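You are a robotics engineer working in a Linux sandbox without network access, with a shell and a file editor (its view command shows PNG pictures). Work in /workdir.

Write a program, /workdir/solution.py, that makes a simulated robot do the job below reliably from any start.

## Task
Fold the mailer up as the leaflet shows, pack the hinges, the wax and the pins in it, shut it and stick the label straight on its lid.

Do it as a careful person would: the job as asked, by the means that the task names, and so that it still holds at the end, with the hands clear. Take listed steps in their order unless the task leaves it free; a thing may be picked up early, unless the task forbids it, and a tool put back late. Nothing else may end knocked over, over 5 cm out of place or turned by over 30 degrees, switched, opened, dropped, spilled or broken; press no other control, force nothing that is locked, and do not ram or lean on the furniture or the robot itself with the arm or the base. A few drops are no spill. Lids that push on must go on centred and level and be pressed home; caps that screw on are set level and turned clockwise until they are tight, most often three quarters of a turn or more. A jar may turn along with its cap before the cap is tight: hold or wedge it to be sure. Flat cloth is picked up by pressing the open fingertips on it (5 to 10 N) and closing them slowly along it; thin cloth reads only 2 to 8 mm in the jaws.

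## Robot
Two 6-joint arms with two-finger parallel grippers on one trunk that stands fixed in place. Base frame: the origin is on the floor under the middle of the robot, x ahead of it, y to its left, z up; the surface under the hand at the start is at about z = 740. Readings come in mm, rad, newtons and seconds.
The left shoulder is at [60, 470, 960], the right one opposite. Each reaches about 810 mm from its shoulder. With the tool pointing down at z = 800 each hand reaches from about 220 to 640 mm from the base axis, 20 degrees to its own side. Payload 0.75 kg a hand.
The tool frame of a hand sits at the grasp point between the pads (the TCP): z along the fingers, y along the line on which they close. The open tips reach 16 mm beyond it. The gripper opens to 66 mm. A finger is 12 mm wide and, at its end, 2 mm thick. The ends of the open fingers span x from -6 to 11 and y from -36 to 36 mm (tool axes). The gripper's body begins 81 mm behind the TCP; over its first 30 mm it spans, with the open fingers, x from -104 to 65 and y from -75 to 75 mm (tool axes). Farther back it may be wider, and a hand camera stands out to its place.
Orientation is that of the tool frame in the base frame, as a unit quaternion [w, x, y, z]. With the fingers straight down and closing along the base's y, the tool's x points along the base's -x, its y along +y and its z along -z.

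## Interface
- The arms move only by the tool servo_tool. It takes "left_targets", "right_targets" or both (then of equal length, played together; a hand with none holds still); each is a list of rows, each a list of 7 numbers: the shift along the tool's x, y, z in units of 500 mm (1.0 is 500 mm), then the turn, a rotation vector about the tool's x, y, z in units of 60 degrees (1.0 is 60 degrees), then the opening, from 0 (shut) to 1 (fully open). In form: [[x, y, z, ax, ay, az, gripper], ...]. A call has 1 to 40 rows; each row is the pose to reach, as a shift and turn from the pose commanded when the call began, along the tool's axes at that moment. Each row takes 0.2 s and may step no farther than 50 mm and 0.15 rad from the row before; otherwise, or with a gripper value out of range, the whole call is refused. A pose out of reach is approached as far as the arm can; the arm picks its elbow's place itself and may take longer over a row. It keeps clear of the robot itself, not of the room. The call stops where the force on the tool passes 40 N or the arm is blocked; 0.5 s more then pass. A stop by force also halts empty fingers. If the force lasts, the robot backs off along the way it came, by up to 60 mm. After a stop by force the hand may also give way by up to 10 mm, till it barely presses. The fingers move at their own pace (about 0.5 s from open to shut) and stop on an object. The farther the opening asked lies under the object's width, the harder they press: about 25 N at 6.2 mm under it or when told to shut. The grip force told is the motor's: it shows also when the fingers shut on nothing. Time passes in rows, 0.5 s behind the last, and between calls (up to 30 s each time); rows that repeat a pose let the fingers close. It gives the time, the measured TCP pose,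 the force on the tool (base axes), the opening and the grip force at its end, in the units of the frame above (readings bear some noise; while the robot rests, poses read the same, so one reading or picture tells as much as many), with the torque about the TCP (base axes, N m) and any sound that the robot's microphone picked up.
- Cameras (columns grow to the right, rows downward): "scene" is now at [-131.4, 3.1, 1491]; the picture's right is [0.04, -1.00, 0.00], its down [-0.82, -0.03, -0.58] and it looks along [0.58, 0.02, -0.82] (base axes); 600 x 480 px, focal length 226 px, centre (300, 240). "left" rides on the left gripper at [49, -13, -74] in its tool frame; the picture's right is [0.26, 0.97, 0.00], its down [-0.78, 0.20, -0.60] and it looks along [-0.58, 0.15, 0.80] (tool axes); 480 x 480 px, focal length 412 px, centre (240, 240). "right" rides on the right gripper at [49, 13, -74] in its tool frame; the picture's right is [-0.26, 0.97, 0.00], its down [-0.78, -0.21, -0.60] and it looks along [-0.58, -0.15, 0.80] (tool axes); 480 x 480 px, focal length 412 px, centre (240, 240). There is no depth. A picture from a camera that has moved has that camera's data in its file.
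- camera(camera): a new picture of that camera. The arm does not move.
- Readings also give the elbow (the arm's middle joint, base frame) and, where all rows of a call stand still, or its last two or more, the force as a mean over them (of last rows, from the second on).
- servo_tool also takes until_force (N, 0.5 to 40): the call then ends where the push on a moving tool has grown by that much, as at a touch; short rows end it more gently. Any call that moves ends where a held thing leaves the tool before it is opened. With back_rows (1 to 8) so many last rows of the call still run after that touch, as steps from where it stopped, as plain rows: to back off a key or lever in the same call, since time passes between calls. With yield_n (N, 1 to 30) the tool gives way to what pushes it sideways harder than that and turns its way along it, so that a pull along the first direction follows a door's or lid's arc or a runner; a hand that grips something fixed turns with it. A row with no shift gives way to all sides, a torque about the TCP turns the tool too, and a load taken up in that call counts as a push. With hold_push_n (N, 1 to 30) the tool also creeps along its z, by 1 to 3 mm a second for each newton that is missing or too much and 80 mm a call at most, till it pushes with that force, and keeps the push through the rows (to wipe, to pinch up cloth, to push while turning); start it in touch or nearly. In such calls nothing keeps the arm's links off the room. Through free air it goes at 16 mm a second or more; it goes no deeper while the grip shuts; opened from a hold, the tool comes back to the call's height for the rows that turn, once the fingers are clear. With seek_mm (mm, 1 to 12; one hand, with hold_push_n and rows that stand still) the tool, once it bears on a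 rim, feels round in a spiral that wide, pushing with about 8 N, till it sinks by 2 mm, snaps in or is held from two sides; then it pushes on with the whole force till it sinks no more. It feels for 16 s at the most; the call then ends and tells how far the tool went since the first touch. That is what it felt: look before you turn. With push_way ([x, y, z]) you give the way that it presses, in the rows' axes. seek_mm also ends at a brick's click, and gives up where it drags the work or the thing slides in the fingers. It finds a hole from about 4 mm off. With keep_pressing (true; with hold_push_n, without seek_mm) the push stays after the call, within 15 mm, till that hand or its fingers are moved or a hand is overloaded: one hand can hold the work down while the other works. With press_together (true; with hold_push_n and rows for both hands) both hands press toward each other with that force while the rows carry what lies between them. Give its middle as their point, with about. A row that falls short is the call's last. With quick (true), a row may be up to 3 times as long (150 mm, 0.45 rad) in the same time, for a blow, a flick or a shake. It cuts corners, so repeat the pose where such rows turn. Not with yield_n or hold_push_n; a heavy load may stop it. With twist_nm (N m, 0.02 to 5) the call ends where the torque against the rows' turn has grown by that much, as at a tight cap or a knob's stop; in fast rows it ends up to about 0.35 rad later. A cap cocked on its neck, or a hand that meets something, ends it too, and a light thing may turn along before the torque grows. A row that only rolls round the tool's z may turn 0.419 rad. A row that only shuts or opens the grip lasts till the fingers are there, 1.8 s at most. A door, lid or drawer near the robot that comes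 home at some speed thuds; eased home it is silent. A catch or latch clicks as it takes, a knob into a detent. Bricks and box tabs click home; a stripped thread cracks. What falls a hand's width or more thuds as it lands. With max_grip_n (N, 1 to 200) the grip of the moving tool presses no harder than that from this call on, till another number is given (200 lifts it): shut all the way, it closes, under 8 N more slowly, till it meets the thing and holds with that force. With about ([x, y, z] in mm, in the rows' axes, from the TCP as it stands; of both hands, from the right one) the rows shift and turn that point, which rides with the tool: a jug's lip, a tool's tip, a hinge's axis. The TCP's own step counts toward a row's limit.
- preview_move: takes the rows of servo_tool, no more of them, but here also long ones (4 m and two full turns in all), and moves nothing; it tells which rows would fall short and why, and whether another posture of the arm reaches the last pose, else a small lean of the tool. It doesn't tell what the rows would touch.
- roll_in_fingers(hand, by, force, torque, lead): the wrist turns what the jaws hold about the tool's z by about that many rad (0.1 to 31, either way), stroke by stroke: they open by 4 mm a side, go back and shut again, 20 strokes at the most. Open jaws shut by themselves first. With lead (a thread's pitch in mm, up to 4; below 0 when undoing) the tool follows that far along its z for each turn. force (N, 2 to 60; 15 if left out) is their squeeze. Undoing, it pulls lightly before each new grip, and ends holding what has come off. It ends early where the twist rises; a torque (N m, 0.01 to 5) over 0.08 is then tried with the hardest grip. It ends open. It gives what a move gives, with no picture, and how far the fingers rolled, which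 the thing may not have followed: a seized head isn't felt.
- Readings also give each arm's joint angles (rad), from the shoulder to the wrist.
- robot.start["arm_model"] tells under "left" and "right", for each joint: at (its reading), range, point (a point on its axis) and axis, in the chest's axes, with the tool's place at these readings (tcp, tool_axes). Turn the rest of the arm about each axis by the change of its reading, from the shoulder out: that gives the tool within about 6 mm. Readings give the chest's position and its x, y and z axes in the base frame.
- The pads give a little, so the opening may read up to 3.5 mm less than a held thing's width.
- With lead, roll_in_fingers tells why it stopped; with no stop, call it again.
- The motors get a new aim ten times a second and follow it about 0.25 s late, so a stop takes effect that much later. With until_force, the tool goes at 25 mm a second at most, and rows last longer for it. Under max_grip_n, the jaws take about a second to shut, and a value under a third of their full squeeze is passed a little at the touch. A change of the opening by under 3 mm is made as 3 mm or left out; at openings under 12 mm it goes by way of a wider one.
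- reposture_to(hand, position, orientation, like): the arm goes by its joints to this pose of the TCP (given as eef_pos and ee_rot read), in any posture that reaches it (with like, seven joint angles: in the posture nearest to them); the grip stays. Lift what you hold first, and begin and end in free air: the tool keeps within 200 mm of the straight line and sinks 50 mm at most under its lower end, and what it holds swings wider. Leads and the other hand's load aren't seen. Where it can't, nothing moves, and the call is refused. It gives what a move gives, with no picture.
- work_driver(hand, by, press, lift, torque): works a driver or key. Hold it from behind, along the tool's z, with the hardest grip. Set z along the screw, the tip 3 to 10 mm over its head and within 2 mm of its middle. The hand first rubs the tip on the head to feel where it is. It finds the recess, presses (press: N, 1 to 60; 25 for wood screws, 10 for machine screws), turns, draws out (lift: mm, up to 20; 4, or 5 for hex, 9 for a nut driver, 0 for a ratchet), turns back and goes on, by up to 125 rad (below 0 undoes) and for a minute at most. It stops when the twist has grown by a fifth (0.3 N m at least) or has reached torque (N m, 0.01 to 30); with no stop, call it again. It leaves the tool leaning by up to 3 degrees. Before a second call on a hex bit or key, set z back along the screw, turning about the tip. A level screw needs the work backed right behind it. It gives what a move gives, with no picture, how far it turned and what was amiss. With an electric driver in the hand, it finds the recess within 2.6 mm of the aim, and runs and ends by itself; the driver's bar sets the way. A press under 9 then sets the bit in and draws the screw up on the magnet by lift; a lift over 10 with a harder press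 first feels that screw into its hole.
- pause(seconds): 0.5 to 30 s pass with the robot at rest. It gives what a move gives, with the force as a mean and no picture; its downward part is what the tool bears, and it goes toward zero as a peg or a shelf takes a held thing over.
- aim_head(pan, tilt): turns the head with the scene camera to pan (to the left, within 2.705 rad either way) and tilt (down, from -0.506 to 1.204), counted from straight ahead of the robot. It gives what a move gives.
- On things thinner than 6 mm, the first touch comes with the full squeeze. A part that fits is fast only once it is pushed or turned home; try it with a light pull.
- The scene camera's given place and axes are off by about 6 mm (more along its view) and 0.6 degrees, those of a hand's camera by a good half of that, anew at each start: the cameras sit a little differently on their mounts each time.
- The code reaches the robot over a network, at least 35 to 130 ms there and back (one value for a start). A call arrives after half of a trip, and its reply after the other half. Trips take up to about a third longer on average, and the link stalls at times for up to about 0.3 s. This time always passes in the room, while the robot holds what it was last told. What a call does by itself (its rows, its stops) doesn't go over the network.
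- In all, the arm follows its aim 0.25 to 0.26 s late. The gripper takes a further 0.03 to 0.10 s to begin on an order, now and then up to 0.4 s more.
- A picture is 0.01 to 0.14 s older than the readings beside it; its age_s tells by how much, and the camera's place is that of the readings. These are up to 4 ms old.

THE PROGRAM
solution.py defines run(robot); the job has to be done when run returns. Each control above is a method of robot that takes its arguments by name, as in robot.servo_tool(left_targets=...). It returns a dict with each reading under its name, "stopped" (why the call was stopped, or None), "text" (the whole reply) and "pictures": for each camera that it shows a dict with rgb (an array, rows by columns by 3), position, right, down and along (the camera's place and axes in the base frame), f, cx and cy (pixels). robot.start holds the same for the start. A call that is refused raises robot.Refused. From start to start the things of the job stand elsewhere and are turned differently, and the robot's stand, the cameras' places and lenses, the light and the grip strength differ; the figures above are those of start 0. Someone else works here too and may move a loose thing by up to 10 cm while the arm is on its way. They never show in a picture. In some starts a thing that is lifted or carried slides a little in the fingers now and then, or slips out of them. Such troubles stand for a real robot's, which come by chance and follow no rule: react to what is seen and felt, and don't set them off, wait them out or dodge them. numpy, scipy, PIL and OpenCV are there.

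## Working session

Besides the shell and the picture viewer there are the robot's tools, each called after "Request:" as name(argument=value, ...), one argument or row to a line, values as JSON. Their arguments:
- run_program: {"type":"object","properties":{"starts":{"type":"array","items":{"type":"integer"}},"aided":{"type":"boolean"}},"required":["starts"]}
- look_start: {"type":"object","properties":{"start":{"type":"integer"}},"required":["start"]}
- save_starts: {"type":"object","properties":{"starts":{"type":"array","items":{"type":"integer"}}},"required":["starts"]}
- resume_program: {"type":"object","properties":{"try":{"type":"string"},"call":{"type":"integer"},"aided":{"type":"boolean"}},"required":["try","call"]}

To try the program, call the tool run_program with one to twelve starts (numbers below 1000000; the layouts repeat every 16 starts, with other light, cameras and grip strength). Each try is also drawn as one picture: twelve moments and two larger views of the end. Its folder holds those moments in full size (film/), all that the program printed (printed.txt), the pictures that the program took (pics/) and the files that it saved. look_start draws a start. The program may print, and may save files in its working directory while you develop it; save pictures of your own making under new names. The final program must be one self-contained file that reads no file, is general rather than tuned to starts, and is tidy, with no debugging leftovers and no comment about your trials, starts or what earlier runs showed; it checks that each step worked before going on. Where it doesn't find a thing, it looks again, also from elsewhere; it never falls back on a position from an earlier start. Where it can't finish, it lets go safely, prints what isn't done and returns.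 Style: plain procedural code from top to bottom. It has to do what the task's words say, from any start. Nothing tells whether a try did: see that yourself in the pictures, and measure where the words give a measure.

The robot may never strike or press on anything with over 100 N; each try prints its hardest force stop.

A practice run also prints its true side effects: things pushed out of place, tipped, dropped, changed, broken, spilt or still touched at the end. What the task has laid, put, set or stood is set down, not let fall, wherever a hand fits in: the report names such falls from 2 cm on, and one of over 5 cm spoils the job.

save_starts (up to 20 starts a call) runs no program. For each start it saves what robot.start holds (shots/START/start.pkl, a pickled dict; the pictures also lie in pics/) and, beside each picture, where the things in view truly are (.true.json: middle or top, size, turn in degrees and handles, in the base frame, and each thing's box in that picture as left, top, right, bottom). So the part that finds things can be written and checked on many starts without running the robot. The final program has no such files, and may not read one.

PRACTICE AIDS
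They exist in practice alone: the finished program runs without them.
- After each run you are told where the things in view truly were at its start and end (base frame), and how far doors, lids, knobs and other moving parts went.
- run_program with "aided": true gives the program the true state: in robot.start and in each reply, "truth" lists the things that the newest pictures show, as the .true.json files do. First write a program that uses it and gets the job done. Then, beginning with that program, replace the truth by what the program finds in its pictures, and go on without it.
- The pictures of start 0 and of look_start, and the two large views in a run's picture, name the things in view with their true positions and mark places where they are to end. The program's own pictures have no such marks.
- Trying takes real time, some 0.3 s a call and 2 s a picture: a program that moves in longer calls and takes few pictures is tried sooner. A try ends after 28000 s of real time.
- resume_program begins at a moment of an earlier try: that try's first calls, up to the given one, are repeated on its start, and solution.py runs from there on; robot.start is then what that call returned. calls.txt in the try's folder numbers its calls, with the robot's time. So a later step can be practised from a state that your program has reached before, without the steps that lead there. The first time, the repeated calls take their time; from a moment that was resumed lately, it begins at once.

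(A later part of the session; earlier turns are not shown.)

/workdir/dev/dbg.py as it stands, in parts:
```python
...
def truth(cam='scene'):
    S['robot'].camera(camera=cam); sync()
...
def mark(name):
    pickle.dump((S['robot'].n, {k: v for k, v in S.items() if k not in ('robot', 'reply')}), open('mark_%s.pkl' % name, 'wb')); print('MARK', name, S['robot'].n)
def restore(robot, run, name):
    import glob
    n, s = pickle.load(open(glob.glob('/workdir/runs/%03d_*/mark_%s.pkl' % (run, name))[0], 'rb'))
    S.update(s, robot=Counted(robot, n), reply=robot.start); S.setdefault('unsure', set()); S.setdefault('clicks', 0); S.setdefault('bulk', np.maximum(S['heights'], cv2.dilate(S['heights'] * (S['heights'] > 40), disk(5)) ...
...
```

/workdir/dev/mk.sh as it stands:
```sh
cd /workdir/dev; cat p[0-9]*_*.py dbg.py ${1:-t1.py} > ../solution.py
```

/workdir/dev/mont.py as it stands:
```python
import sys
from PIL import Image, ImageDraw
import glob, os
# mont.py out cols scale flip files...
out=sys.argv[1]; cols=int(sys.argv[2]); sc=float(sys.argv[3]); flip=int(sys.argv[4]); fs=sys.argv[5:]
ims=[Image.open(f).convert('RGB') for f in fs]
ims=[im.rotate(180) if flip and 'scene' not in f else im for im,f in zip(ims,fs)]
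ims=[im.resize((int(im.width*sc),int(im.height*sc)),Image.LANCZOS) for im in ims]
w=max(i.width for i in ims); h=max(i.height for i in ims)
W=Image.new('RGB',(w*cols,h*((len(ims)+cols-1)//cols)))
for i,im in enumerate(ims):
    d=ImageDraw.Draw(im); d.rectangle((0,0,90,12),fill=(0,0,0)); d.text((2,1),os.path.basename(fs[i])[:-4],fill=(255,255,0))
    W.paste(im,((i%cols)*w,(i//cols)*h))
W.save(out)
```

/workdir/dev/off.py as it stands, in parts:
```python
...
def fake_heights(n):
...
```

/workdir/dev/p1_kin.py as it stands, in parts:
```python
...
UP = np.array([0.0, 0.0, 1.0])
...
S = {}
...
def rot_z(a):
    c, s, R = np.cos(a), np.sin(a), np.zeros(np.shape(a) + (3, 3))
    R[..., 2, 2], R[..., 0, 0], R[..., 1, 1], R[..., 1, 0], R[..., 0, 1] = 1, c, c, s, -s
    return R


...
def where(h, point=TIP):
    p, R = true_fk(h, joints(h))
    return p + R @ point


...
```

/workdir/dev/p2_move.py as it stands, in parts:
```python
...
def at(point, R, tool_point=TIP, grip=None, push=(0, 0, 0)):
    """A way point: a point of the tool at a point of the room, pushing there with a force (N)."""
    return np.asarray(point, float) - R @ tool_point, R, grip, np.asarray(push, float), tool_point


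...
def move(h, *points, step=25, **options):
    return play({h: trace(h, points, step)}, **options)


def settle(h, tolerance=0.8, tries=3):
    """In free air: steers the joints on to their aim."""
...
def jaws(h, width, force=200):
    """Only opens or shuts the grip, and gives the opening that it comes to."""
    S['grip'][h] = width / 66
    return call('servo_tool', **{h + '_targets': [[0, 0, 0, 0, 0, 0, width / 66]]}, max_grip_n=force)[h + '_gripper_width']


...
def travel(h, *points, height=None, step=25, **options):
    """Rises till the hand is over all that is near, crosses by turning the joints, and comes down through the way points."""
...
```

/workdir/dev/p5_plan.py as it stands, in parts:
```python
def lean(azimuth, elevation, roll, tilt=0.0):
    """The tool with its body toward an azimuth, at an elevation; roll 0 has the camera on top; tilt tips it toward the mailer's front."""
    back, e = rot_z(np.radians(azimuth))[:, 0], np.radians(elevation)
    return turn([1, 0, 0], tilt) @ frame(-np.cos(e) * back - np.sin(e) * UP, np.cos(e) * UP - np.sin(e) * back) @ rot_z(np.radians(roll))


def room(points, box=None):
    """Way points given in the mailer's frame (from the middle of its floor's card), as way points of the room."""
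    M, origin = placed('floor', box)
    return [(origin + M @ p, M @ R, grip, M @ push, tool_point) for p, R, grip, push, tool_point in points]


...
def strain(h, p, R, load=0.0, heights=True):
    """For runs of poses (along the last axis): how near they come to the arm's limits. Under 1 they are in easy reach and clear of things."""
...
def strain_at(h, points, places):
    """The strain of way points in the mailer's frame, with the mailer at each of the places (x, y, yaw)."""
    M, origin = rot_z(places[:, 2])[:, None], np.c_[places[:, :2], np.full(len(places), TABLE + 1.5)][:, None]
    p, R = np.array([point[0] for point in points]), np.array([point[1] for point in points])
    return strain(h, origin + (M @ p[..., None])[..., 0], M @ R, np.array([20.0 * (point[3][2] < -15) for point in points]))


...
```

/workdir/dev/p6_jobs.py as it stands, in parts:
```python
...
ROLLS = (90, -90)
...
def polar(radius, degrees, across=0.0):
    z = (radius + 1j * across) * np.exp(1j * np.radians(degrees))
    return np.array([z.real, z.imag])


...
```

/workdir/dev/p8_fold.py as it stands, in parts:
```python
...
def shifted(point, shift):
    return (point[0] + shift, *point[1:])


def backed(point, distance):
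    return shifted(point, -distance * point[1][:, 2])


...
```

Request:
resume_program(
  try="084_start7",
  call=72,
  aided=true,
)

```text
start 7: the program ran to its end; ended at 235 s after 26 calls; force stops 0; side effects: parcel label is still touched; picture: runs/086_start7/film.png
truly, at the start (base frame, mm): mailer middle [365.0, 29.0, 741.0], turned -107.0 degrees; hinges middle [320.0, 397.0, 753.0], turned -41.0 degrees; mailer inside top [369.0, 28.0, 743.0], turned -107.0 degrees; wax middle [482.0, 465.0, 750.0], turned -83.0 degrees; pins middle [619.0, 186.0, 752.0], turned 80.0 degrees; label middle [417.0, -301.0, 815.0], turned -75.0 degrees; mailer left inner wall middle [420.0, 207.0, 741.0], turned to 0.0 degrees (shut 90.0, open 0.0); mailer left wall top middle [411.0, 179.0, 741.0], turned to 0.0 degrees (shut 90.0, open 0.0); mailer left front ear middle [324.0, 166.0, 741.0], turned to -0.0 degrees (shut 90.0, open 0.0); mailer left outer wall middle [402.0, 149.0, 741.0], turned to -0.0 degrees (shut 90.0, open 0.0); mailer right front ear middle [253.0, -61.0, 741.0], turned to -0.0 degrees (shut 90.0, open 0.0); mailer right outer wall middle [327.0, -92.0, 741.0], turned to -0.0 degrees (shut 90.0, open 0.0); mailer front wall middle [287.0, 53.0, 741.0], turned to 0.0 degrees (shut 90.0, open 0.0); mailer right wall top middle [318.0, -121.0, 741.0], turned to 0.0 degrees (shut 90.0, open 0.0); mailer left back ear middle [477.0, 118.0, 741.0], turned to 0.0 degrees (shut 90.0, open 0.0); mailer right inner wall middle [309.0, -150.0, 741.0], turned to 0.0 degrees (shut 90.0, open 0.0)
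truly, at the end (base frame, mm): mailer middle [365.0, 29.0, 741.0], turned -107.0 degrees; hinges middle [320.0, 397.0, 753.0], turned -41.0 degrees; mailer inside top [369.0, 28.0, 743.0], turned -107.0 degrees; wax middle [482.0, 465.0, 750.0], turned -83.0 degrees; pins middle [619.0, 186.0, 752.0], turned 80.0 degrees; label middle [444.0, -271.0, 852.0], turned -78.0 degrees; label feeder middle [464.0, -288.0, 777.0], turned -75.0 degrees; mailer right lid wing middle [488.0, -122.0, 741.0], turned to 0.0 degrees (shut 90.0, open 0.0); mailer right back ear middle [406.0, -108.0, 741.0], turned to 0.0 degrees (shut 90.0, open 0.0); mailer right inner wall middle [309.0, -150.0, 741.0], turned to 0.0 degrees (shut 90.0, open 0.0); mailer right wall top middle [318.0, -121.0, 741.0], turned to 0.0 degrees (shut 90.0, open 0.0); mailer right outer wall middle [327.0, -92.0, 741.0], turned to -0.0 degrees (shut 90.0, open 0.0); mailer lid middle [519.0, -19.0, 741.0], turned to -0.0 degrees (shut 90.0, open 0.0); mailer tuck flap middle [592.0, -42.0, 741.0], turned to -0.0 degrees (shut 90.0, open 0.0); mailer back wall middle [443.0, 4.0, 741.0], turned to -0.0 degrees (shut 90.0, open 0.0); mailer right front ear middle [253.0, -61.0, 741.0], turned to -0.0 degrees (shut 90.0, open 0.0)
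truly, parts that move: mailer left inner wall turns from 90 (shut) to 0 (open) degrees: 0 at the start, 0 to 0 on the way, 0 at the end; mailer left wall top turns from 90 (shut) to 0 (open) degrees: 0 at the start, 0 to 0 on the way, 0 at the end; mailer left front ear turns from 90 (shut) to 0 (open) degrees: -0 at the start, -0 to -0 on the way, -0 at the end; mailer left outer wall turns from 90 (shut) to 0 (open) degrees: -0 at the start, -0 to -0 on the way, -0 at the end; mailer right front ear turns from 90 (shut) to 0 (open) degrees: -0 at the start, -0 to -0 on the way, -0 at the end; mailer right outer wall turns from 90 (shut) to 0 (open) degrees: -0 at the start, -0 to -0 on the way, -0 at the end; mailer front wall turns from 90 (shut) to 0 (open) degrees: 0 at the start, 0 to 0 on the way, 0 at the end; mailer right wall top turns from 90 (shut) to 0 (open) degrees: 0 at the start, 0 to 0 on the way, 0 at the end
shut tip [ 39.3 -17.7   2. ] F [ 1.3 -6.   9.6] g 0.0 32.0 L [0. 0. 3.] [815.0, 821.0] 0
(38, -18, 5) tip [ 38.7 -16.6   6.6] F [  0.3   7.9 -13.7] g 0.0 31.9 L [-1.   0.3  7. ] [815.0, 829.0] 0
(38, -14, 9) tip [ 38.2 -14.1   9.2] F [-1.5  6.  -6.9] g 0.0 31.7 L [-1.   0.3 10. ] [815.0, 835.0] 0
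STOP None ["right hand out of reach, approached as far as the arm can: row 2 (row 2: the arm can't take that pose from this posture; short by 6.0 mm and 0.07 rad)"]
(38, -10, 11) tip [ 38.6 -14.4   9. ] F [-0.4  6.4 -6. ] g 0.0 31.5 L [-1.   0.3 10. ] [815.0, 835.0] 0
STOP None ["right hand out of reach, approached as far as the arm can: row 2 (row 2: the arm can't take that pose from this posture; short by 2.0 mm and 0.052 rad)"]
(38, -7, 13) tip [ 38.6 -14.3   9.3] F [ 2.9  5.2 -5.5] g 0.0 31.0 L [-1.9  0.5 10. ] [815.0, 835.0] 0
STOP None ["right hand out of reach, approached as far as the arm can: row 2 (row 2: the arm can't take that pose from this posture; short by 1.0 mm and 0.052 rad)"]
(38, -3, 16) tip [ 38.3 -14.    9. ] F [ 3.1  0.8 -4.3] g 0.0 31.5 L [-1.9  0.5 10. ] [815.0, 836.0] 0
(37, 2, 20) tip [31.2  7.6 27.7] F [ 0.4 -5.3  0.6] g 0.0 31.3 L [-8.7 13.7 20. ] [815.0, 854.0] 27
(35, 8, 25) tip [28.6 14.1 31.9] F [ 1.  -6.1  0.1] g 0.0 31.8 L [-11.1  20.6  22. ] [815.0, 858.0] 34
(32, 15, 32) tip [25.7 21.4 39. ] F [ 0.2 -6.1  0. ] g 0.0 31.3 L [-13.6  26.4  25. ] [815.0, 865.0] 45
(28, 24, 40) tip [23.5 30.1 47.1] F [ 0.5 -4.9  0.2] g 0.0 31.8 L [-15.9  33.3  29. ] [815.0, 873.0] 55
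(22, 34, 52) tip [15.6 40.4 60.2] F [ 0.8 -7.7 -0.8] g 0.0 31.5 L [-22.   33.8  37. ] [817.0, 887.0] 102
```

```bash
cd /workdir; P=runs/086_start7/pics; python dev/mont.py m.png 4 0.9 0 $(ls $P/*right.png | sort -t/ -k4 -n | tail -11); tail -14 runs/086_start7/calls.txt | cut -c1-200
```

```text
85 219.8 s servo_tool
86 219.9 s camera
87 221.0 s servo_tool
88 221.1 s camera
89 228.5 s servo_tool
90 228.6 s camera
91 229.9 s servo_tool
92 230.0 s camera
93 231.4 s servo_tool
94 231.5 s camera
95 233.1 s servo_tool
96 233.2 s camera
97 235.1 s servo_tool
98 235.3 s camera
```

View /workdir/m.png

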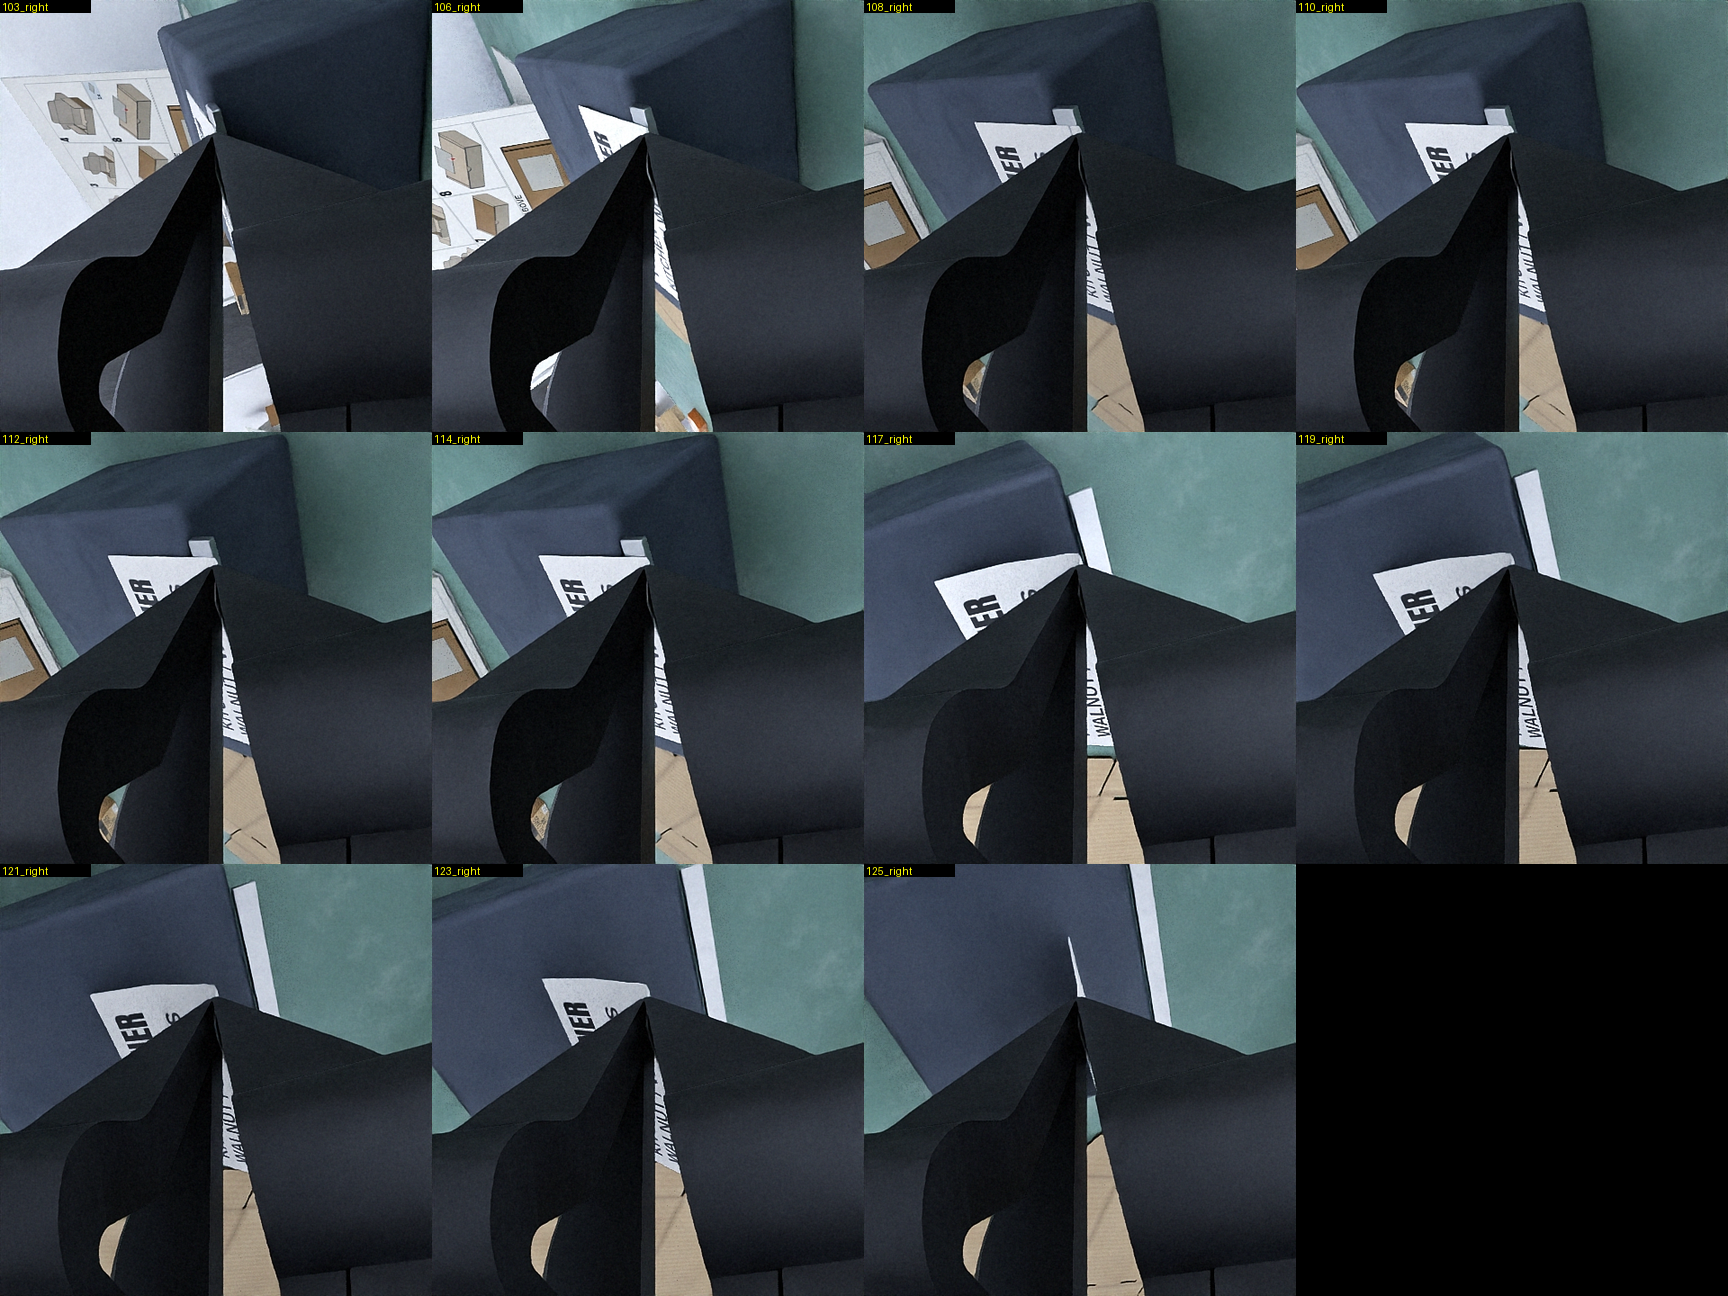

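```bash
cd /workdir; cat > dev/t1.py <<'E'
def run(robot):
    restore(robot, 84, 'open'); S['only'] = []
    L = S['T']['label']; place = dict(x=L['centre'][0], y=L['centre'][1], yaw=np.radians(L['yaw'])); h = 'right'
    def pt(a, r, w, az, roll, x=0, back=0):
        R = lean(az, 0, roll, -a); o, z = polar(r, 180 - a)
        return backed(room([at([x, -11 + o, 73.5 + z], R, grip=w / 66)], place)[0], back)
    def show(tag):
        truth('right'); L = S['T']['label']; M = rot_z(place['yaw'])
        o = np.array([place['x'], place['y'], 815])
        print(tag, 'tip', M.T @ (where(h) - o), 'F', M.T @ np.array(S['reply'][h + '_force']), 'g', S['reply'][h + '_gripper_width'], 'L', M.T @ (L['centre'] - o), L['foot_top_z'], L['tilt'], L['yaw'])
    opts = []
    for az in (-120, -105, -90, -75, -60):
        for roll in (90, -90):
            P = [pt(a, 7, 0, az, roll) for a in range(15, 121, 15)]
            opts.append((round(float(strain(h, np.array([p[0] for p in P]), np.array([p[1] for p in P]))), 2), az, roll))
    print(opts); _, az, roll = min(opts)
    move(h, backed(pt(15, 7, 16, -90, 90), 35), step=10)
    travel(h, pt(15, 7, 16, az, roll, back=35)); settle(h)
    move(h, shifted(pt(15, 7, 16, az, roll), -2 * UP), step=6); settle(h)
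    mark('open')
    jaws(h, 0, 200); show('shut')
    for a, r in ((30, 7), (45, 7), (60, 7), (75, 7), (90, 8), (100, 9), (110, 10), (110, 14), (110, 20), (110, 30), (110, 45)):
        move(h, pt(a, r, 0, az, roll), step=5); show((a, r))
E
sh dev/mk.sh
```

```text
(no output)
```

Request:
resume_program(
  try="084_start7",
  call=72,
  aided=true,
)

```text
start 7: the program ran to its end; ended at 237 s after 33 calls; force stops 0; side effects: none; picture: runs/087_start7/film.png
truly, at the start (base frame, mm): mailer middle [365.0, 29.0, 741.0], turned -107.0 degrees; hinges middle [320.0, 397.0, 753.0], turned -41.0 degrees; mailer inside top [369.0, 28.0, 743.0], turned -107.0 degrees; wax middle [482.0, 465.0, 750.0], turned -83.0 degrees; pins middle [619.0, 186.0, 752.0], turned 80.0 degrees; label middle [417.0, -301.0, 815.0], turned -75.0 degrees; mailer left inner wall middle [420.0, 207.0, 741.0], turned to 0.0 degrees (shut 90.0, open 0.0); mailer left wall top middle [411.0, 179.0, 741.0], turned to 0.0 degrees (shut 90.0, open 0.0); mailer left front ear middle [324.0, 166.0, 741.0], turned to -0.0 degrees (shut 90.0, open 0.0); mailer left outer wall middle [402.0, 149.0, 741.0], turned to -0.0 degrees (shut 90.0, open 0.0); mailer right front ear middle [253.0, -61.0, 741.0], turned to -0.0 degrees (shut 90.0, open 0.0); mailer right outer wall middle [327.0, -92.0, 741.0], turned to -0.0 degrees (shut 90.0, open 0.0); mailer front wall middle [287.0, 53.0, 741.0], turned to 0.0 degrees (shut 90.0, open 0.0); mailer right wall top middle [318.0, -121.0, 741.0], turned to 0.0 degrees (shut 90.0, open 0.0); mailer left back ear middle [477.0, 118.0, 741.0], turned to 0.0 degrees (shut 90.0, open 0.0); mailer right inner wall middle [309.0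, -150.0, 741.0], turned to 0.0 degrees (shut 90.0, open 0.0)
truly, at the end (base frame, mm): mailer middle [365.0, 29.0, 741.0], turned -107.0 degrees; hinges middle [320.0, 397.0, 753.0], turned -41.0 degrees; mailer inside top [369.0, 28.0, 743.0], turned -107.0 degrees; wax middle [482.0, 465.0, 750.0], turned -83.0 degrees; pins middle [619.0, 186.0, 752.0], turned 80.0 degrees; label middle [422.0, -300.0, 833.0], turned -75.0 degrees; label feeder middle [466.0, -287.0, 781.0], turned -75.0 degrees; mailer right inner wall middle [309.0, -150.0, 741.0], turned to 0.0 degrees (shut 90.0, open 0.0); mailer right back ear middle [406.0, -108.0, 741.0], turned to 0.0 degrees (shut 90.0, open 0.0); mailer right lid wing middle [488.0, -122.0, 741.0], turned to 0.0 degrees (shut 90.0, open 0.0); mailer right wall top middle [318.0, -121.0, 741.0], turned to 0.0 degrees (shut 90.0, open 0.0); mailer right outer wall middle [327.0, -92.0, 741.0], turned to -0.0 degrees (shut 90.0, open 0.0); mailer right front ear middle [253.0, -61.0, 741.0], turned to -0.0 degrees (shut 90.0, open 0.0); mailer lid middle [519.0, -19.0, 741.0], turned to -0.0 degrees (shut 90.0, open 0.0); mailer back wall middle [443.0, 4.0, 741.0], turned to -0.0 degrees (shut 90.0, open 0.0); mailer tuck flap middle [592.0, -42.0, 741.0], turned to -0.0 degrees (shut 90.0, open 0.0)
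truly, parts that move: mailer left inner wall turns from 90 (shut) to 0 (open) degrees: 0 at the start, 0 to 0 on the way, 0 at the end; mailer left wall top turns from 90 (shut) to 0 (open) degrees: 0 at the start, 0 to 0 on the way, 0 at the end; mailer left front ear turns from 90 (shut) to 0 (open) degrees: -0 at the start, -0 to -0 on the way, -0 at the end; mailer left outer wall turns from 90 (shut) to 0 (open) degrees: -0 at the start, -0 to -0 on the way, -0 at the end; mailer right front ear turns from 90 (shut) to 0 (open) degrees: -0 at the start, -0 to -0 on the way, -0 at the end; mailer right outer wall turns from 90 (shut) to 0 (open) degrees: -0 at the start, -0 to -0 on the way, -0 at the end; mailer front wall turns from 90 (shut) to 0 (open) degrees: 0 at the start, 0 to 0 on the way, 0 at the end; mailer right wall top turns from 90 (shut) to 0 (open) degrees: 0 at the start, 0 to 0 on the way, 0 at the end
[(0.26, -120, 90), (9.0, -120, -90), (0.6, -105, 90), (9.0, -105, -90), (1.08, -90, 90), (9.0, -90, -90), (9.0, -75, 90), (1.22, -75, -90), (9.0, -60, 90), (0.77, -60, -90)]
MARK open 81
shut tip [  1.8 -18.4   2.5] F [ 0.8 -5.4  0.1] g 0.0 L [0.3 1.  3. ] [815.0, 822.0] 0 -75.0
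(30, 7) tip [  1.5 -17.6   5.2] F [ 2.  -2.1 -2.9] g 0.0 L [0.3 1.  6. ] [815.0, 827.0] 0 -75.0
(45, 7) tip [  1.4 -15.6   7.5] F [ 4.6 -3.8 -1.1] g 0.0 L [0.8 2.9 9. ] [815.0, 832.0] 0 -75.0
(60, 7) tip [  1.4 -13.6   9.1] F [ 3.2 -2.  -1.2] g 0.0 L [ 1.3  4.8 10. ] [815.0, 836.0] 0 -75.0
(75, 7) tip [  0.4 -10.7   8.3] F [ 2.9 -1.2  1.4] g 0.0 L [ 2.1  7.7 12. ] [815.0, 838.0] 0 -75.0
(90, 8) tip [-1.  -8.6  8.6] F [ 3.4 -1.6  0. ] g 0.0 L [ 2.1  7.7 12. ] [815.0, 839.0] 0 -75.0
(100, 9) tip [-1.6 -7.3  8.4] F [ 2.9 -2.1  1. ] g 0.0 L [ 2.1  7.7 12. ] [815.0, 839.0] 0 -75.0
(110, 10) tip [-1.7 -5.6  8.6] F [ 3.2 -3.5 -0.8] g 0.0 L [ 2.1  7.7 12. ] [815.0, 838.0] 0 -75.0
(110, 14) tip [-2.1 -4.9 10.5] F [  2.8  -0.  -13.5] g 0.0 L [ 2.3  8.7 12. ] [815.0, 839.0] 0 -75.0
(110, 20) tip [-2.3 -4.2 14. ] F [  1.4   0.7 -13.6] g 0.0 L [ 0.8  2.9 12. ] [815.0, 838.0] 0 -75.0
(110, 30) tip [-2.3 -1.6 20. ] F [ -0.3   4.  -15.3] g 0.0 L [-0.4  2.2 13. ] [816.0, 840.0] 1 -75.0
(110, 45) tip [-2.1  1.  30.8] F [ -1.4   2.5 -13.5] g 0.0 L [ 0.3  5.1 18. ] [819.0, 846.0] 3 -75.0
```

```bash
cd /workdir; cat > dev/t1.py <<'E'
def run(robot):
    restore(robot, 87, 'open'); S['only'] = []
    L = S['T']['label']; place = dict(x=L['centre'][0], y=L['centre'][1], yaw=np.radians(L['yaw'])); h = 'right'
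    def pt(a, r, w, az=-120, roll=90, x=-35, back=0):
        R = lean(az, 0, roll, -a); o, z = polar(r, 180 - a)
        return backed(room([at([x, -11 + o, 73.5 + z], R, grip=w / 66)], place)[0], back)
    def show(tag):
        truth('right'); L = S['T']['label']; M = rot_z(place['yaw'])
        o = np.array([place['x'], place['y'], 815])
        print(tag, 'tip', M.T @ (where(h) - o), 'F', M.T @ np.array(S['reply'][h + '_force']), 'g', S['reply'][h + '_gripper_width'], 'L', M.T @ (L['centre'] - o), L['foot_top_z'], L['tilt'], L['yaw'])
    move(h, pt(15, 7, 16, x=0, back=35), pt(15, 7, 16, back=35), step=10); settle(h)
    move(h, shifted(pt(15, 7, 16), -2 * UP), step=6); settle(h)
    mark('open')
    jaws(h, 0, 200); show('shut')
    for a, r in ((35, 7), (55, 7), (70, 7), (80, 8), (90, 8), (100, 9), (110, 10), (110, 14), (110, 20), (110, 30), (110, 45)):
        move(h, pt(a, r, 0), step=5); show((a, r))
E
sh dev/mk.sh;  P=runs/087_start7/pics; python dev/mont.py m.png 4 0.8 0 $(ls $P/*right.png | sort -t/ -k4 -n | tail -12 | sed -n '1p;4p;6p;8p;9p;10p;11p;12p')
```

```text
(no output)
```

Request:
resume_program(
  try="087_start7",
  call=81,
  aided=true,
)

```text
start 7: the program ran to its end; ended at 246 s after 32 calls; force stops 0; side effects: parcel label is still touched; picture: runs/088_start7/film.png
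truly, at the start (base frame, mm): mailer middle [365.0, 29.0, 741.0], turned -107.0 degrees; hinges middle [320.0, 397.0, 753.0], turned -41.0 degrees; mailer inside top [369.0, 28.0, 743.0], turned -107.0 degrees; wax middle [482.0, 465.0, 750.0], turned -83.0 degrees; pins middle [619.0, 186.0, 752.0], turned 80.0 degrees; label middle [417.0, -301.0, 815.0], turned -75.0 degrees; mailer left inner wall middle [420.0, 207.0, 741.0], turned to 0.0 degrees (shut 90.0, open 0.0); mailer left wall top middle [411.0, 179.0, 741.0], turned to 0.0 degrees (shut 90.0, open 0.0); mailer left front ear middle [324.0, 166.0, 741.0], turned to -0.0 degrees (shut 90.0, open 0.0); mailer left outer wall middle [402.0, 149.0, 741.0], turned to -0.0 degrees (shut 90.0, open 0.0); mailer right front ear middle [253.0, -61.0, 741.0], turned to -0.0 degrees (shut 90.0, open 0.0); mailer right outer wall middle [327.0, -92.0, 741.0], turned to -0.0 degrees (shut 90.0, open 0.0); mailer front wall middle [287.0, 53.0, 741.0], turned to 0.0 degrees (shut 90.0, open 0.0); mailer right wall top middle [318.0, -121.0, 741.0], turned to 0.0 degrees (shut 90.0, open 0.0); mailer left back ear middle [477.0, 118.0, 741.0], turned to 0.0 degrees (shut 90.0, open 0.0); mailer right inner wall middle [309.0, -150.0, 741.0], turned to 0.0 degrees (shut 90.0, open 0.0)
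truly, at the end (base frame, mm): mailer middle [365.0, 29.0, 741.0], turned -107.0 degrees; hinges middle [320.0, 397.0, 753.0], turned -41.0 degrees; mailer inside top [369.0, 28.0, 743.0], turned -107.0 degrees; wax middle [482.0, 465.0, 750.0], turned -83.0 degrees; pins middle [619.0, 186.0, 752.0], turned 80.0 degrees; label middle [428.0, -300.0, 843.0], turned -75.0 degrees; label feeder middle [464.0, -288.0, 777.0], turned -75.0 degrees; mailer right inner wall middle [309.0, -150.0, 741.0], turned to 0.0 degrees (shut 90.0, open 0.0); mailer right back ear middle [406.0, -108.0, 741.0], turned to 0.0 degrees (shut 90.0, open 0.0); mailer right lid wing middle [488.0, -122.0, 741.0], turned to 0.0 degrees (shut 90.0, open 0.0); mailer right wall top middle [318.0, -121.0, 741.0], turned to 0.0 degrees (shut 90.0, open 0.0); mailer right outer wall middle [327.0, -92.0, 741.0], turned to -0.0 degrees (shut 90.0, open 0.0); mailer right front ear middle [253.0, -61.0, 741.0], turned to -0.0 degrees (shut 90.0, open 0.0); mailer lid middle [519.0, -19.0, 741.0], turned to -0.0 degrees (shut 90.0, open 0.0); mailer back wall middle [443.0, 4.0, 741.0], turned to -0.0 degrees (shut 90.0, open 0.0); mailer tuck flap middle [592.0, -42.0, 741.0], turned to -0.0 degrees (shut 90.0, open 0.0)
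truly, parts that move: mailer left inner wall turns from 90 (shut) to 0 (open) degrees: 0 at the start, 0 to 0 on the way, 0 at the end; mailer left wall top turns from 90 (shut) to 0 (open) degrees: 0 at the start, 0 to 0 on the way, 0 at the end; mailer left front ear turns from 90 (shut) to 0 (open) degrees: -0 at the start, -0 to -0 on the way, -0 at the end; mailer left outer wall turns from 90 (shut) to 0 (open) degrees: -0 at the start, -0 to -0 on the way, -0 at the end; mailer right front ear turns from 90 (shut) to 0 (open) degrees: -0 at the start, -0 to -0 on the way, -0 at the end; mailer right outer wall turns from 90 (shut) to 0 (open) degrees: -0 at the start, -0 to -0 on the way, -0 at the end; mailer front wall turns from 90 (shut) to 0 (open) degrees: 0 at the start, 0 to 0 on the way, 0 at the end; mailer right wall top turns from 90 (shut) to 0 (open) degrees: 0 at the start, 0 to 0 on the way, 0 at the end
MARK open 89
shut tip [-34.8 -17.7   2.6] F [-1.5  2.4  0.1] g 0.0 L [0.3 1.  3. ] [815.0, 822.0] 0 -75.0
(35, 7) tip [-34.4 -16.3   5.5] F [ 1.8 -1.  -4.8] g 0.0 L [0.5 1.9 7. ] [815.0, 830.0] 0 -75.0
(55, 7) tip [-34.8 -14.4   8.1] F [ 1.   2.7 -4.5] g 0.0 L [ 1.   3.9 10. ] [815.0, 835.0] 0 -75.0
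(70, 7) tip [-35.6 -11.7   8.5] F [ 4.7 -3.7  4. ] g 0.0 L [ 1.   3.9 11. ] [815.0, 838.0] 0 -75.0
(80, 8) tip [-35.6 -10.5   9.4] F [ 3.1 -2.3  0.8] g 0.0 L [ 1.   3.9 12. ] [815.0, 839.0] 0 -75.0
(90, 8) tip [-36.3  -8.9   9.1] F [ 2.8 -2.   0.8] g 0.0 L [ 1.   3.9 12. ] [815.0, 839.0] 0 -75.0
(100, 9) tip [-36.4  -7.3   9.4] F [ 3.  -2.6 -0.7] g 0.0 L [ 1.   3.9 12. ] [815.0, 839.0] 0 -75.0
(110, 10) tip [-36.4  -5.7   9.2] F [ 3.2 -2.8 -0.4] g 0.0 L [ 1.   3.9 12. ] [815.0, 838.0] 0 -75.0
(110, 14) tip [-35.7  -5.1  11.6] F [ 0.3 -0.1 -3.3] g 0.0 L [ 1.   3.9 13. ] [815.0, 841.0] 5 -75.0
(110, 20) tip [-35.8  -5.   17.3] F [ 1.3 -2.4 -3.7] g 0.0 L [ 1.   3.9 16. ] [815.0, 846.0] 17 -75.0
(110, 30) tip [-35.9   0.3  27.5] F [-0.4  1.1 -3. ] g 0.0 L [ 1.4  9.  21. ] [815.0, 856.0] 32 -73.0
(110, 45) tip [-36.1   5.2  41.7] F [-1.2  0.6 -2.9] g 0.0 L [ 1.9 10.9 28. ] [815.0, 870.0] 50 -75.0
```

View /workdir/m.png

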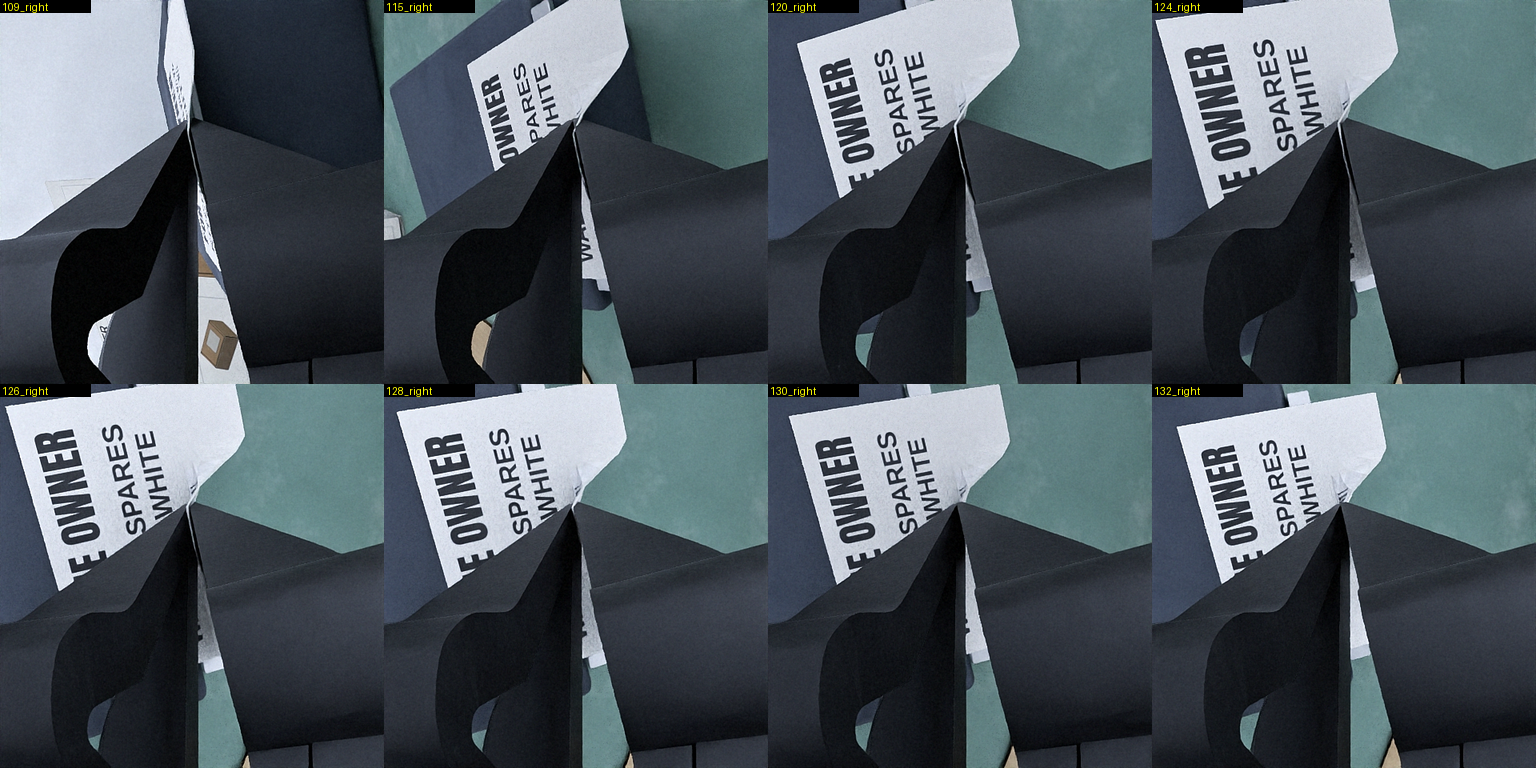

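```bash
cd /workdir; cat > dev/c8.py <<'E'
exec(open('/workdir/dev/off.py').read())
def peel_pt(a, r, az, el, roll, x):
    o, z = polar(r, 180 - a)
    return at([x, -11 + o, 73.5 + z], lean(az, el, roll, -a), grip=0)
for n in range(16):
    fake_heights(n); S['bulk'] = 0 * S['heights']; L = S['T']['label']; place = np.array([[*L['centre'][:2], np.radians(L['yaw'])]])
    out = []
    for top in (110, 80):
        row = []
        for az in range(-165, -14, 15):
            best = 9
            for roll in ROLLS:
                x = -35 if az < -90 else 35
                a0 = 20
                P = [backed(peel_pt(a0, 7, az, 0, roll, x), 30)] + [peel_pt(a, 7, az, 0, roll, x) for a in np.linspace(a0, top, 8)] + [peel_pt(top, 70, az, 0, roll, x)]
                best = min(best, strain_at('right', P, place)[0])
            row.append('%.1f' % best if best < 1 else ' - ')
        out.append(' '.join(row))
    print('%2d' % n, ' | '.join(out))
E
python dev/c8.py
```

```text
 0  -   -   -   -   -  0.3 0.4  -   -   -   -  |  -   -   -   -   -  0.0 0.4  -   -   -   - 
 1  -   -   -   -   -  0.8  -   -  0.7 0.4 0.1 |  -  1.0 0.5 0.1 0.2 0.9  -   -  0.7 0.4 0.1
 2 0.3 0.3 0.4 0.7  -  0.9 1.0  -   -   -   -  | 0.0 0.1 0.4 0.7  -  1.0 0.5 0.2 0.1 0.5 0.9
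 3 0.6  -   -   -   -   -  0.9 0.6 0.1 0.3 0.5 | 0.3  -   -   -   -   -  0.9 0.6 0.1 0.0 0.2
 4  -   -   -   -  0.4 0.2  -   -   -   -  0.8 |  -   -   -  0.4 0.0 0.2  -   -   -   -  0.8
 5  -   -   -   -  0.6 0.4  -   -   -  0.8 0.5 |  -   -  0.8 0.2 0.0 0.4  -   -   -  0.8 0.5
 6  -   -   -   -  0.5 0.0 0.6  -   -   -   -  |  -   -   -  0.9 0.2 0.0 0.6  -   -   -   - 
 7 0.9 0.7 0.5 0.3 0.5  -   -  0.7 0.3 0.1 0.3 | 0.6 0.1 0.0 0.1 0.5  -   -  0.7 0.3 0.0 0.0
 8  -   -   -   -   -   -   -   -   -   -   -  | 0.5 0.2 0.3 0.6  -   -  0.6 0.3 0.5 0.9  - 
 9  -   -   -  0.8  -   -   -  1.0 0.6 0.3 0.0 |  -  0.6 0.0 0.0  -   -   -  1.0 0.6 0.3 0.0
10 0.5 0.4 0.3  -   -   -  0.7 0.4 0.4 0.6 0.7 | 0.2 0.0 0.1  -   -   -  0.7 0.3 0.1 0.0 0.4
11  -   -   -   -   -   -   -   -   -   -  0.2 |  -   -   -   -   -   -   -   -   -   -  0.2
12  -   -   -   -   -  0.0 0.7  -   -   -  0.9 |  -   -   -   -  0.5 0.0 0.7  -   -   -  0.9
13  -   -   -   -   -   -   -   -  0.9 0.5 0.0 |  -   -   -   -   -   -   -   -  0.9 0.5 0.0
14  -   -   -   -   -   -   -   -   -   -   -  | 0.7 0.3 0.2 0.6 0.9  -  0.7 0.3 0.5 0.8  - 
15  -   -   -   -   -   -   -   -   -  0.9 0.4 |  -  1.0 0.4  -   -   -   -   -   -  0.9 0.4
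```

```bash
cd /workdir; cat > dev/t1.py <<'E'
def run(robot):
    restore(robot, 88, 'open'); S['only'] = []
    L = S['T']['label']; place = dict(x=L['centre'][0], y=L['centre'][1], yaw=np.radians(L['yaw'])); h = 'right'
    def pt(y, z, a, w=0, az=-120, roll=90, x=-35, back=0):
        return backed(room([at([x, y, 73.5 + z], lean(az, 0, roll, -a), grip=w / 66)], place)[0], back)
    def show(tag):
        truth('right'); L = S['T']['label']; M = rot_z(place['yaw'])
        o = np.array([place['x'], place['y'], 815])
        print(tag, 'tip', M.T @ (where(h) - o), 'F', M.T @ np.array(S['reply'][h + '_force']), 'g', S['reply'][h + '_gripper_width'], 'L', M.T @ (L['centre'] - o), L['foot_top_z'], L['tilt'], L['yaw'])
    jaws(h, 0, 200); show('shut')
    for y, z, a in ((-17, 4, 35), (-14, 8, 45), (-11, 11, 45), (-8, 14, 45), (-5, 19, 45), (0, 27, 45), (6, 38, 45), (14, 52, 45), (22, 70, 45), (22, 100, 45), (22, 100, 25)):
        move(h, pt(y, z, a), step=4); show((y, z, a))
    mark('held')
E
sh dev/mk.sh
```

```text
(no output)
```

Request:
resume_program(
  try="088_start7",
  call=89,
  aided=true,
)

```text
start 7: the program ran to its end; ended at 247 s after 24 calls; force stops 0; side effects: parcel label is still touched; picture: runs/089_start7/film.png
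truly, at the start (base frame, mm): mailer middle [365.0, 29.0, 741.0], turned -107.0 degrees; hinges middle [320.0, 397.0, 753.0], turned -41.0 degrees; mailer inside top [369.0, 28.0, 743.0], turned -107.0 degrees; wax middle [482.0, 465.0, 750.0], turned -83.0 degrees; pins middle [619.0, 186.0, 752.0], turned 80.0 degrees; label middle [417.0, -301.0, 815.0], turned -75.0 degrees; mailer left inner wall middle [420.0, 207.0, 741.0], turned to 0.0 degrees (shut 90.0, open 0.0); mailer left wall top middle [411.0, 179.0, 741.0], turned to 0.0 degrees (shut 90.0, open 0.0); mailer left front ear middle [324.0, 166.0, 741.0], turned to -0.0 degrees (shut 90.0, open 0.0); mailer left outer wall middle [402.0, 149.0, 741.0], turned to -0.0 degrees (shut 90.0, open 0.0); mailer right front ear middle [253.0, -61.0, 741.0], turned to -0.0 degrees (shut 90.0, open 0.0); mailer right outer wall middle [327.0, -92.0, 741.0], turned to -0.0 degrees (shut 90.0, open 0.0); mailer front wall middle [287.0, 53.0, 741.0], turned to 0.0 degrees (shut 90.0, open 0.0); mailer right wall top middle [318.0, -121.0, 741.0], turned to 0.0 degrees (shut 90.0, open 0.0); mailer left back ear middle [477.0, 118.0, 741.0], turned to 0.0 degrees (shut 90.0, open 0.0); mailer right inner wall middle [309.0, -150.0, 741.0], turned to 0.0 degrees (shut 90.0, open 0.0)
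truly, at the end (base frame, mm): mailer middle [365.0, 29.0, 741.0], turned -107.0 degrees; hinges middle [320.0, 397.0, 753.0], turned -41.0 degrees; mailer inside top [369.0, 28.0, 743.0], turned -107.0 degrees; wax middle [482.0, 465.0, 750.0], turned -83.0 degrees; pins middle [619.0, 186.0, 752.0], turned 80.0 degrees; label middle [449.0, -291.0, 900.0], turned -79.0 degrees; label feeder middle [464.0, -287.0, 777.0], turned -76.0 degrees; mailer right inner wall middle [309.0, -150.0, 741.0], turned to 0.0 degrees (shut 90.0, open 0.0); mailer right back ear middle [406.0, -108.0, 741.0], turned to 0.0 degrees (shut 90.0, open 0.0); mailer right lid wing middle [488.0, -122.0, 741.0], turned to 0.0 degrees (shut 90.0, open 0.0); mailer right wall top middle [318.0, -121.0, 741.0], turned to 0.0 degrees (shut 90.0, open 0.0); mailer right outer wall middle [327.0, -92.0, 741.0], turned to -0.0 degrees (shut 90.0, open 0.0); mailer right front ear middle [253.0, -61.0, 741.0], turned to -0.0 degrees (shut 90.0, open 0.0); mailer lid middle [519.0, -19.0, 741.0], turned to -0.0 degrees (shut 90.0, open 0.0); mailer back wall middle [443.0, 4.0, 741.0], turned to -0.0 degrees (shut 90.0, open 0.0); mailer tuck flap middle [592.0, -42.0, 741.0], turned to -0.0 degrees (shut 90.0, open 0.0)
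truly, parts that move: mailer left inner wall turns from 90 (shut) to 0 (open) degrees: 0 at the start, 0 to 0 on the way, 0 at the end; mailer left wall top turns from 90 (shut) to 0 (open) degrees: 0 at the start, 0 to 0 on the way, 0 at the end; mailer left front ear turns from 90 (shut) to 0 (open) degrees: -0 at the start, -0 to -0 on the way, -0 at the end; mailer left outer wall turns from 90 (shut) to 0 (open) degrees: -0 at the start, -0 to -0 on the way, -0 at the end; mailer right front ear turns from 90 (shut) to 0 (open) degrees: -0 at the start, -0 to -0 on the way, -0 at the end; mailer right outer wall turns from 90 (shut) to 0 (open) degrees: -0 at the start, -0 to -0 on the way, -0 at the end; mailer front wall turns from 90 (shut) to 0 (open) degrees: 0 at the start, 0 to 0 on the way, 0 at the end; mailer right wall top turns from 90 (shut) to 0 (open) degrees: 0 at the start, 0 to 0 on the way, 0 at the end
shut tip [-34.7 -17.6   2.5] F [-1.7  2.5 -0.2] g 0.0 L [0.3 1.  3. ] [815.0, 822.0] 0 -75.0
(-17, 4, 35) tip [-34.5 -16.2   5.8] F [ 1.9 -1.3 -5.2] g 0.0 L [0.5 1.9 7. ] [815.0, 829.0] 0 -75.0
(-14, 8, 45) tip [-34.6 -15.2   7.1] F [ 1.7 -1.8 -7.2] g 0.0 L [1.  3.9 9. ] [815.0, 833.0] 0 -75.0
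(-11, 11, 45) tip [-34.6 -15.1   7.2] F [ 2.2 -3.8 -7.9] g 0.0 L [1.  3.9 9. ] [815.0, 833.0] 0 -75.0
(-8, 14, 45) tip [-34.8 -14.9   7.3] F [  0.5  -5.5 -10.9] g 0.0 L [1.  3.9 9. ] [815.0, 833.0] 0 -75.0
(-5, 19, 45) tip [-35.5 -12.2  11. ] F [  0.8  -3.3 -12.7] g 0.0 L [ 0.6  6.1 12. ] [817.0, 837.0] 2 -75.0
(0, 27, 45) tip [-36.1  -6.3  19. ] F [  1.   -3.5 -12.6] g 0.0 L [ 0.2 12.4 18. ] [822.0, 845.0] 6 -75.0
(6, 38, 45) tip [-37.7   6.3  40.2] F [ 0.4 -0.6 -4.1] g 0.0 L [-3.1 19.5 25. ] [815.0, 866.0] 44 -76.0
(14, 52, 45) tip [-36.5  13.8  53.7] F [ 0.3  0.4 -3.5] g 0.0 L [-2.3 22.4 35. ] [821.0, 880.0] 50 -80.0
(22, 70, 45) tip [-36.   21.5  70.3] F [-0.6  0.5 -3. ] g 0.0 L [-1.4 29.4 52. ] [837.0, 897.0] 50 -79.0
(22, 100, 45) tip [-35.5  22.8 101.3] F [ 0.7  0.3 -4. ] g 0.0 L [-0.9 31.3 83. ] [868.0, 927.0] 50 -80.0
(22, 100, 25) tip [-35.9  20.7  99.3] F [-0.1  0.7  1.4] g 0.0 L [-1.4 33.5 85. ] [877.0, 923.0] 33 -79.0
MARK held 113
```

```bash
cd /workdir; python - <<'E'
import re
s=open('dev/t1.py').read()
s=re.sub(r"for y, z, a in \(.*\):", "for y, z, a in ((-16, 5, 40), (-13, 8, 65), (-10, 9, 80), (-8, 11, 80), (-6, 14, 80), (-4, 19, 80), (0, 27, 80), (6, 38, 80), (14, 52, 80), (22, 80, 80), (22, 100, 25)):", s)
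open('dev/t1.py','w').write(s)
E
sh dev/mk.sh
```

```text
(no output)
```

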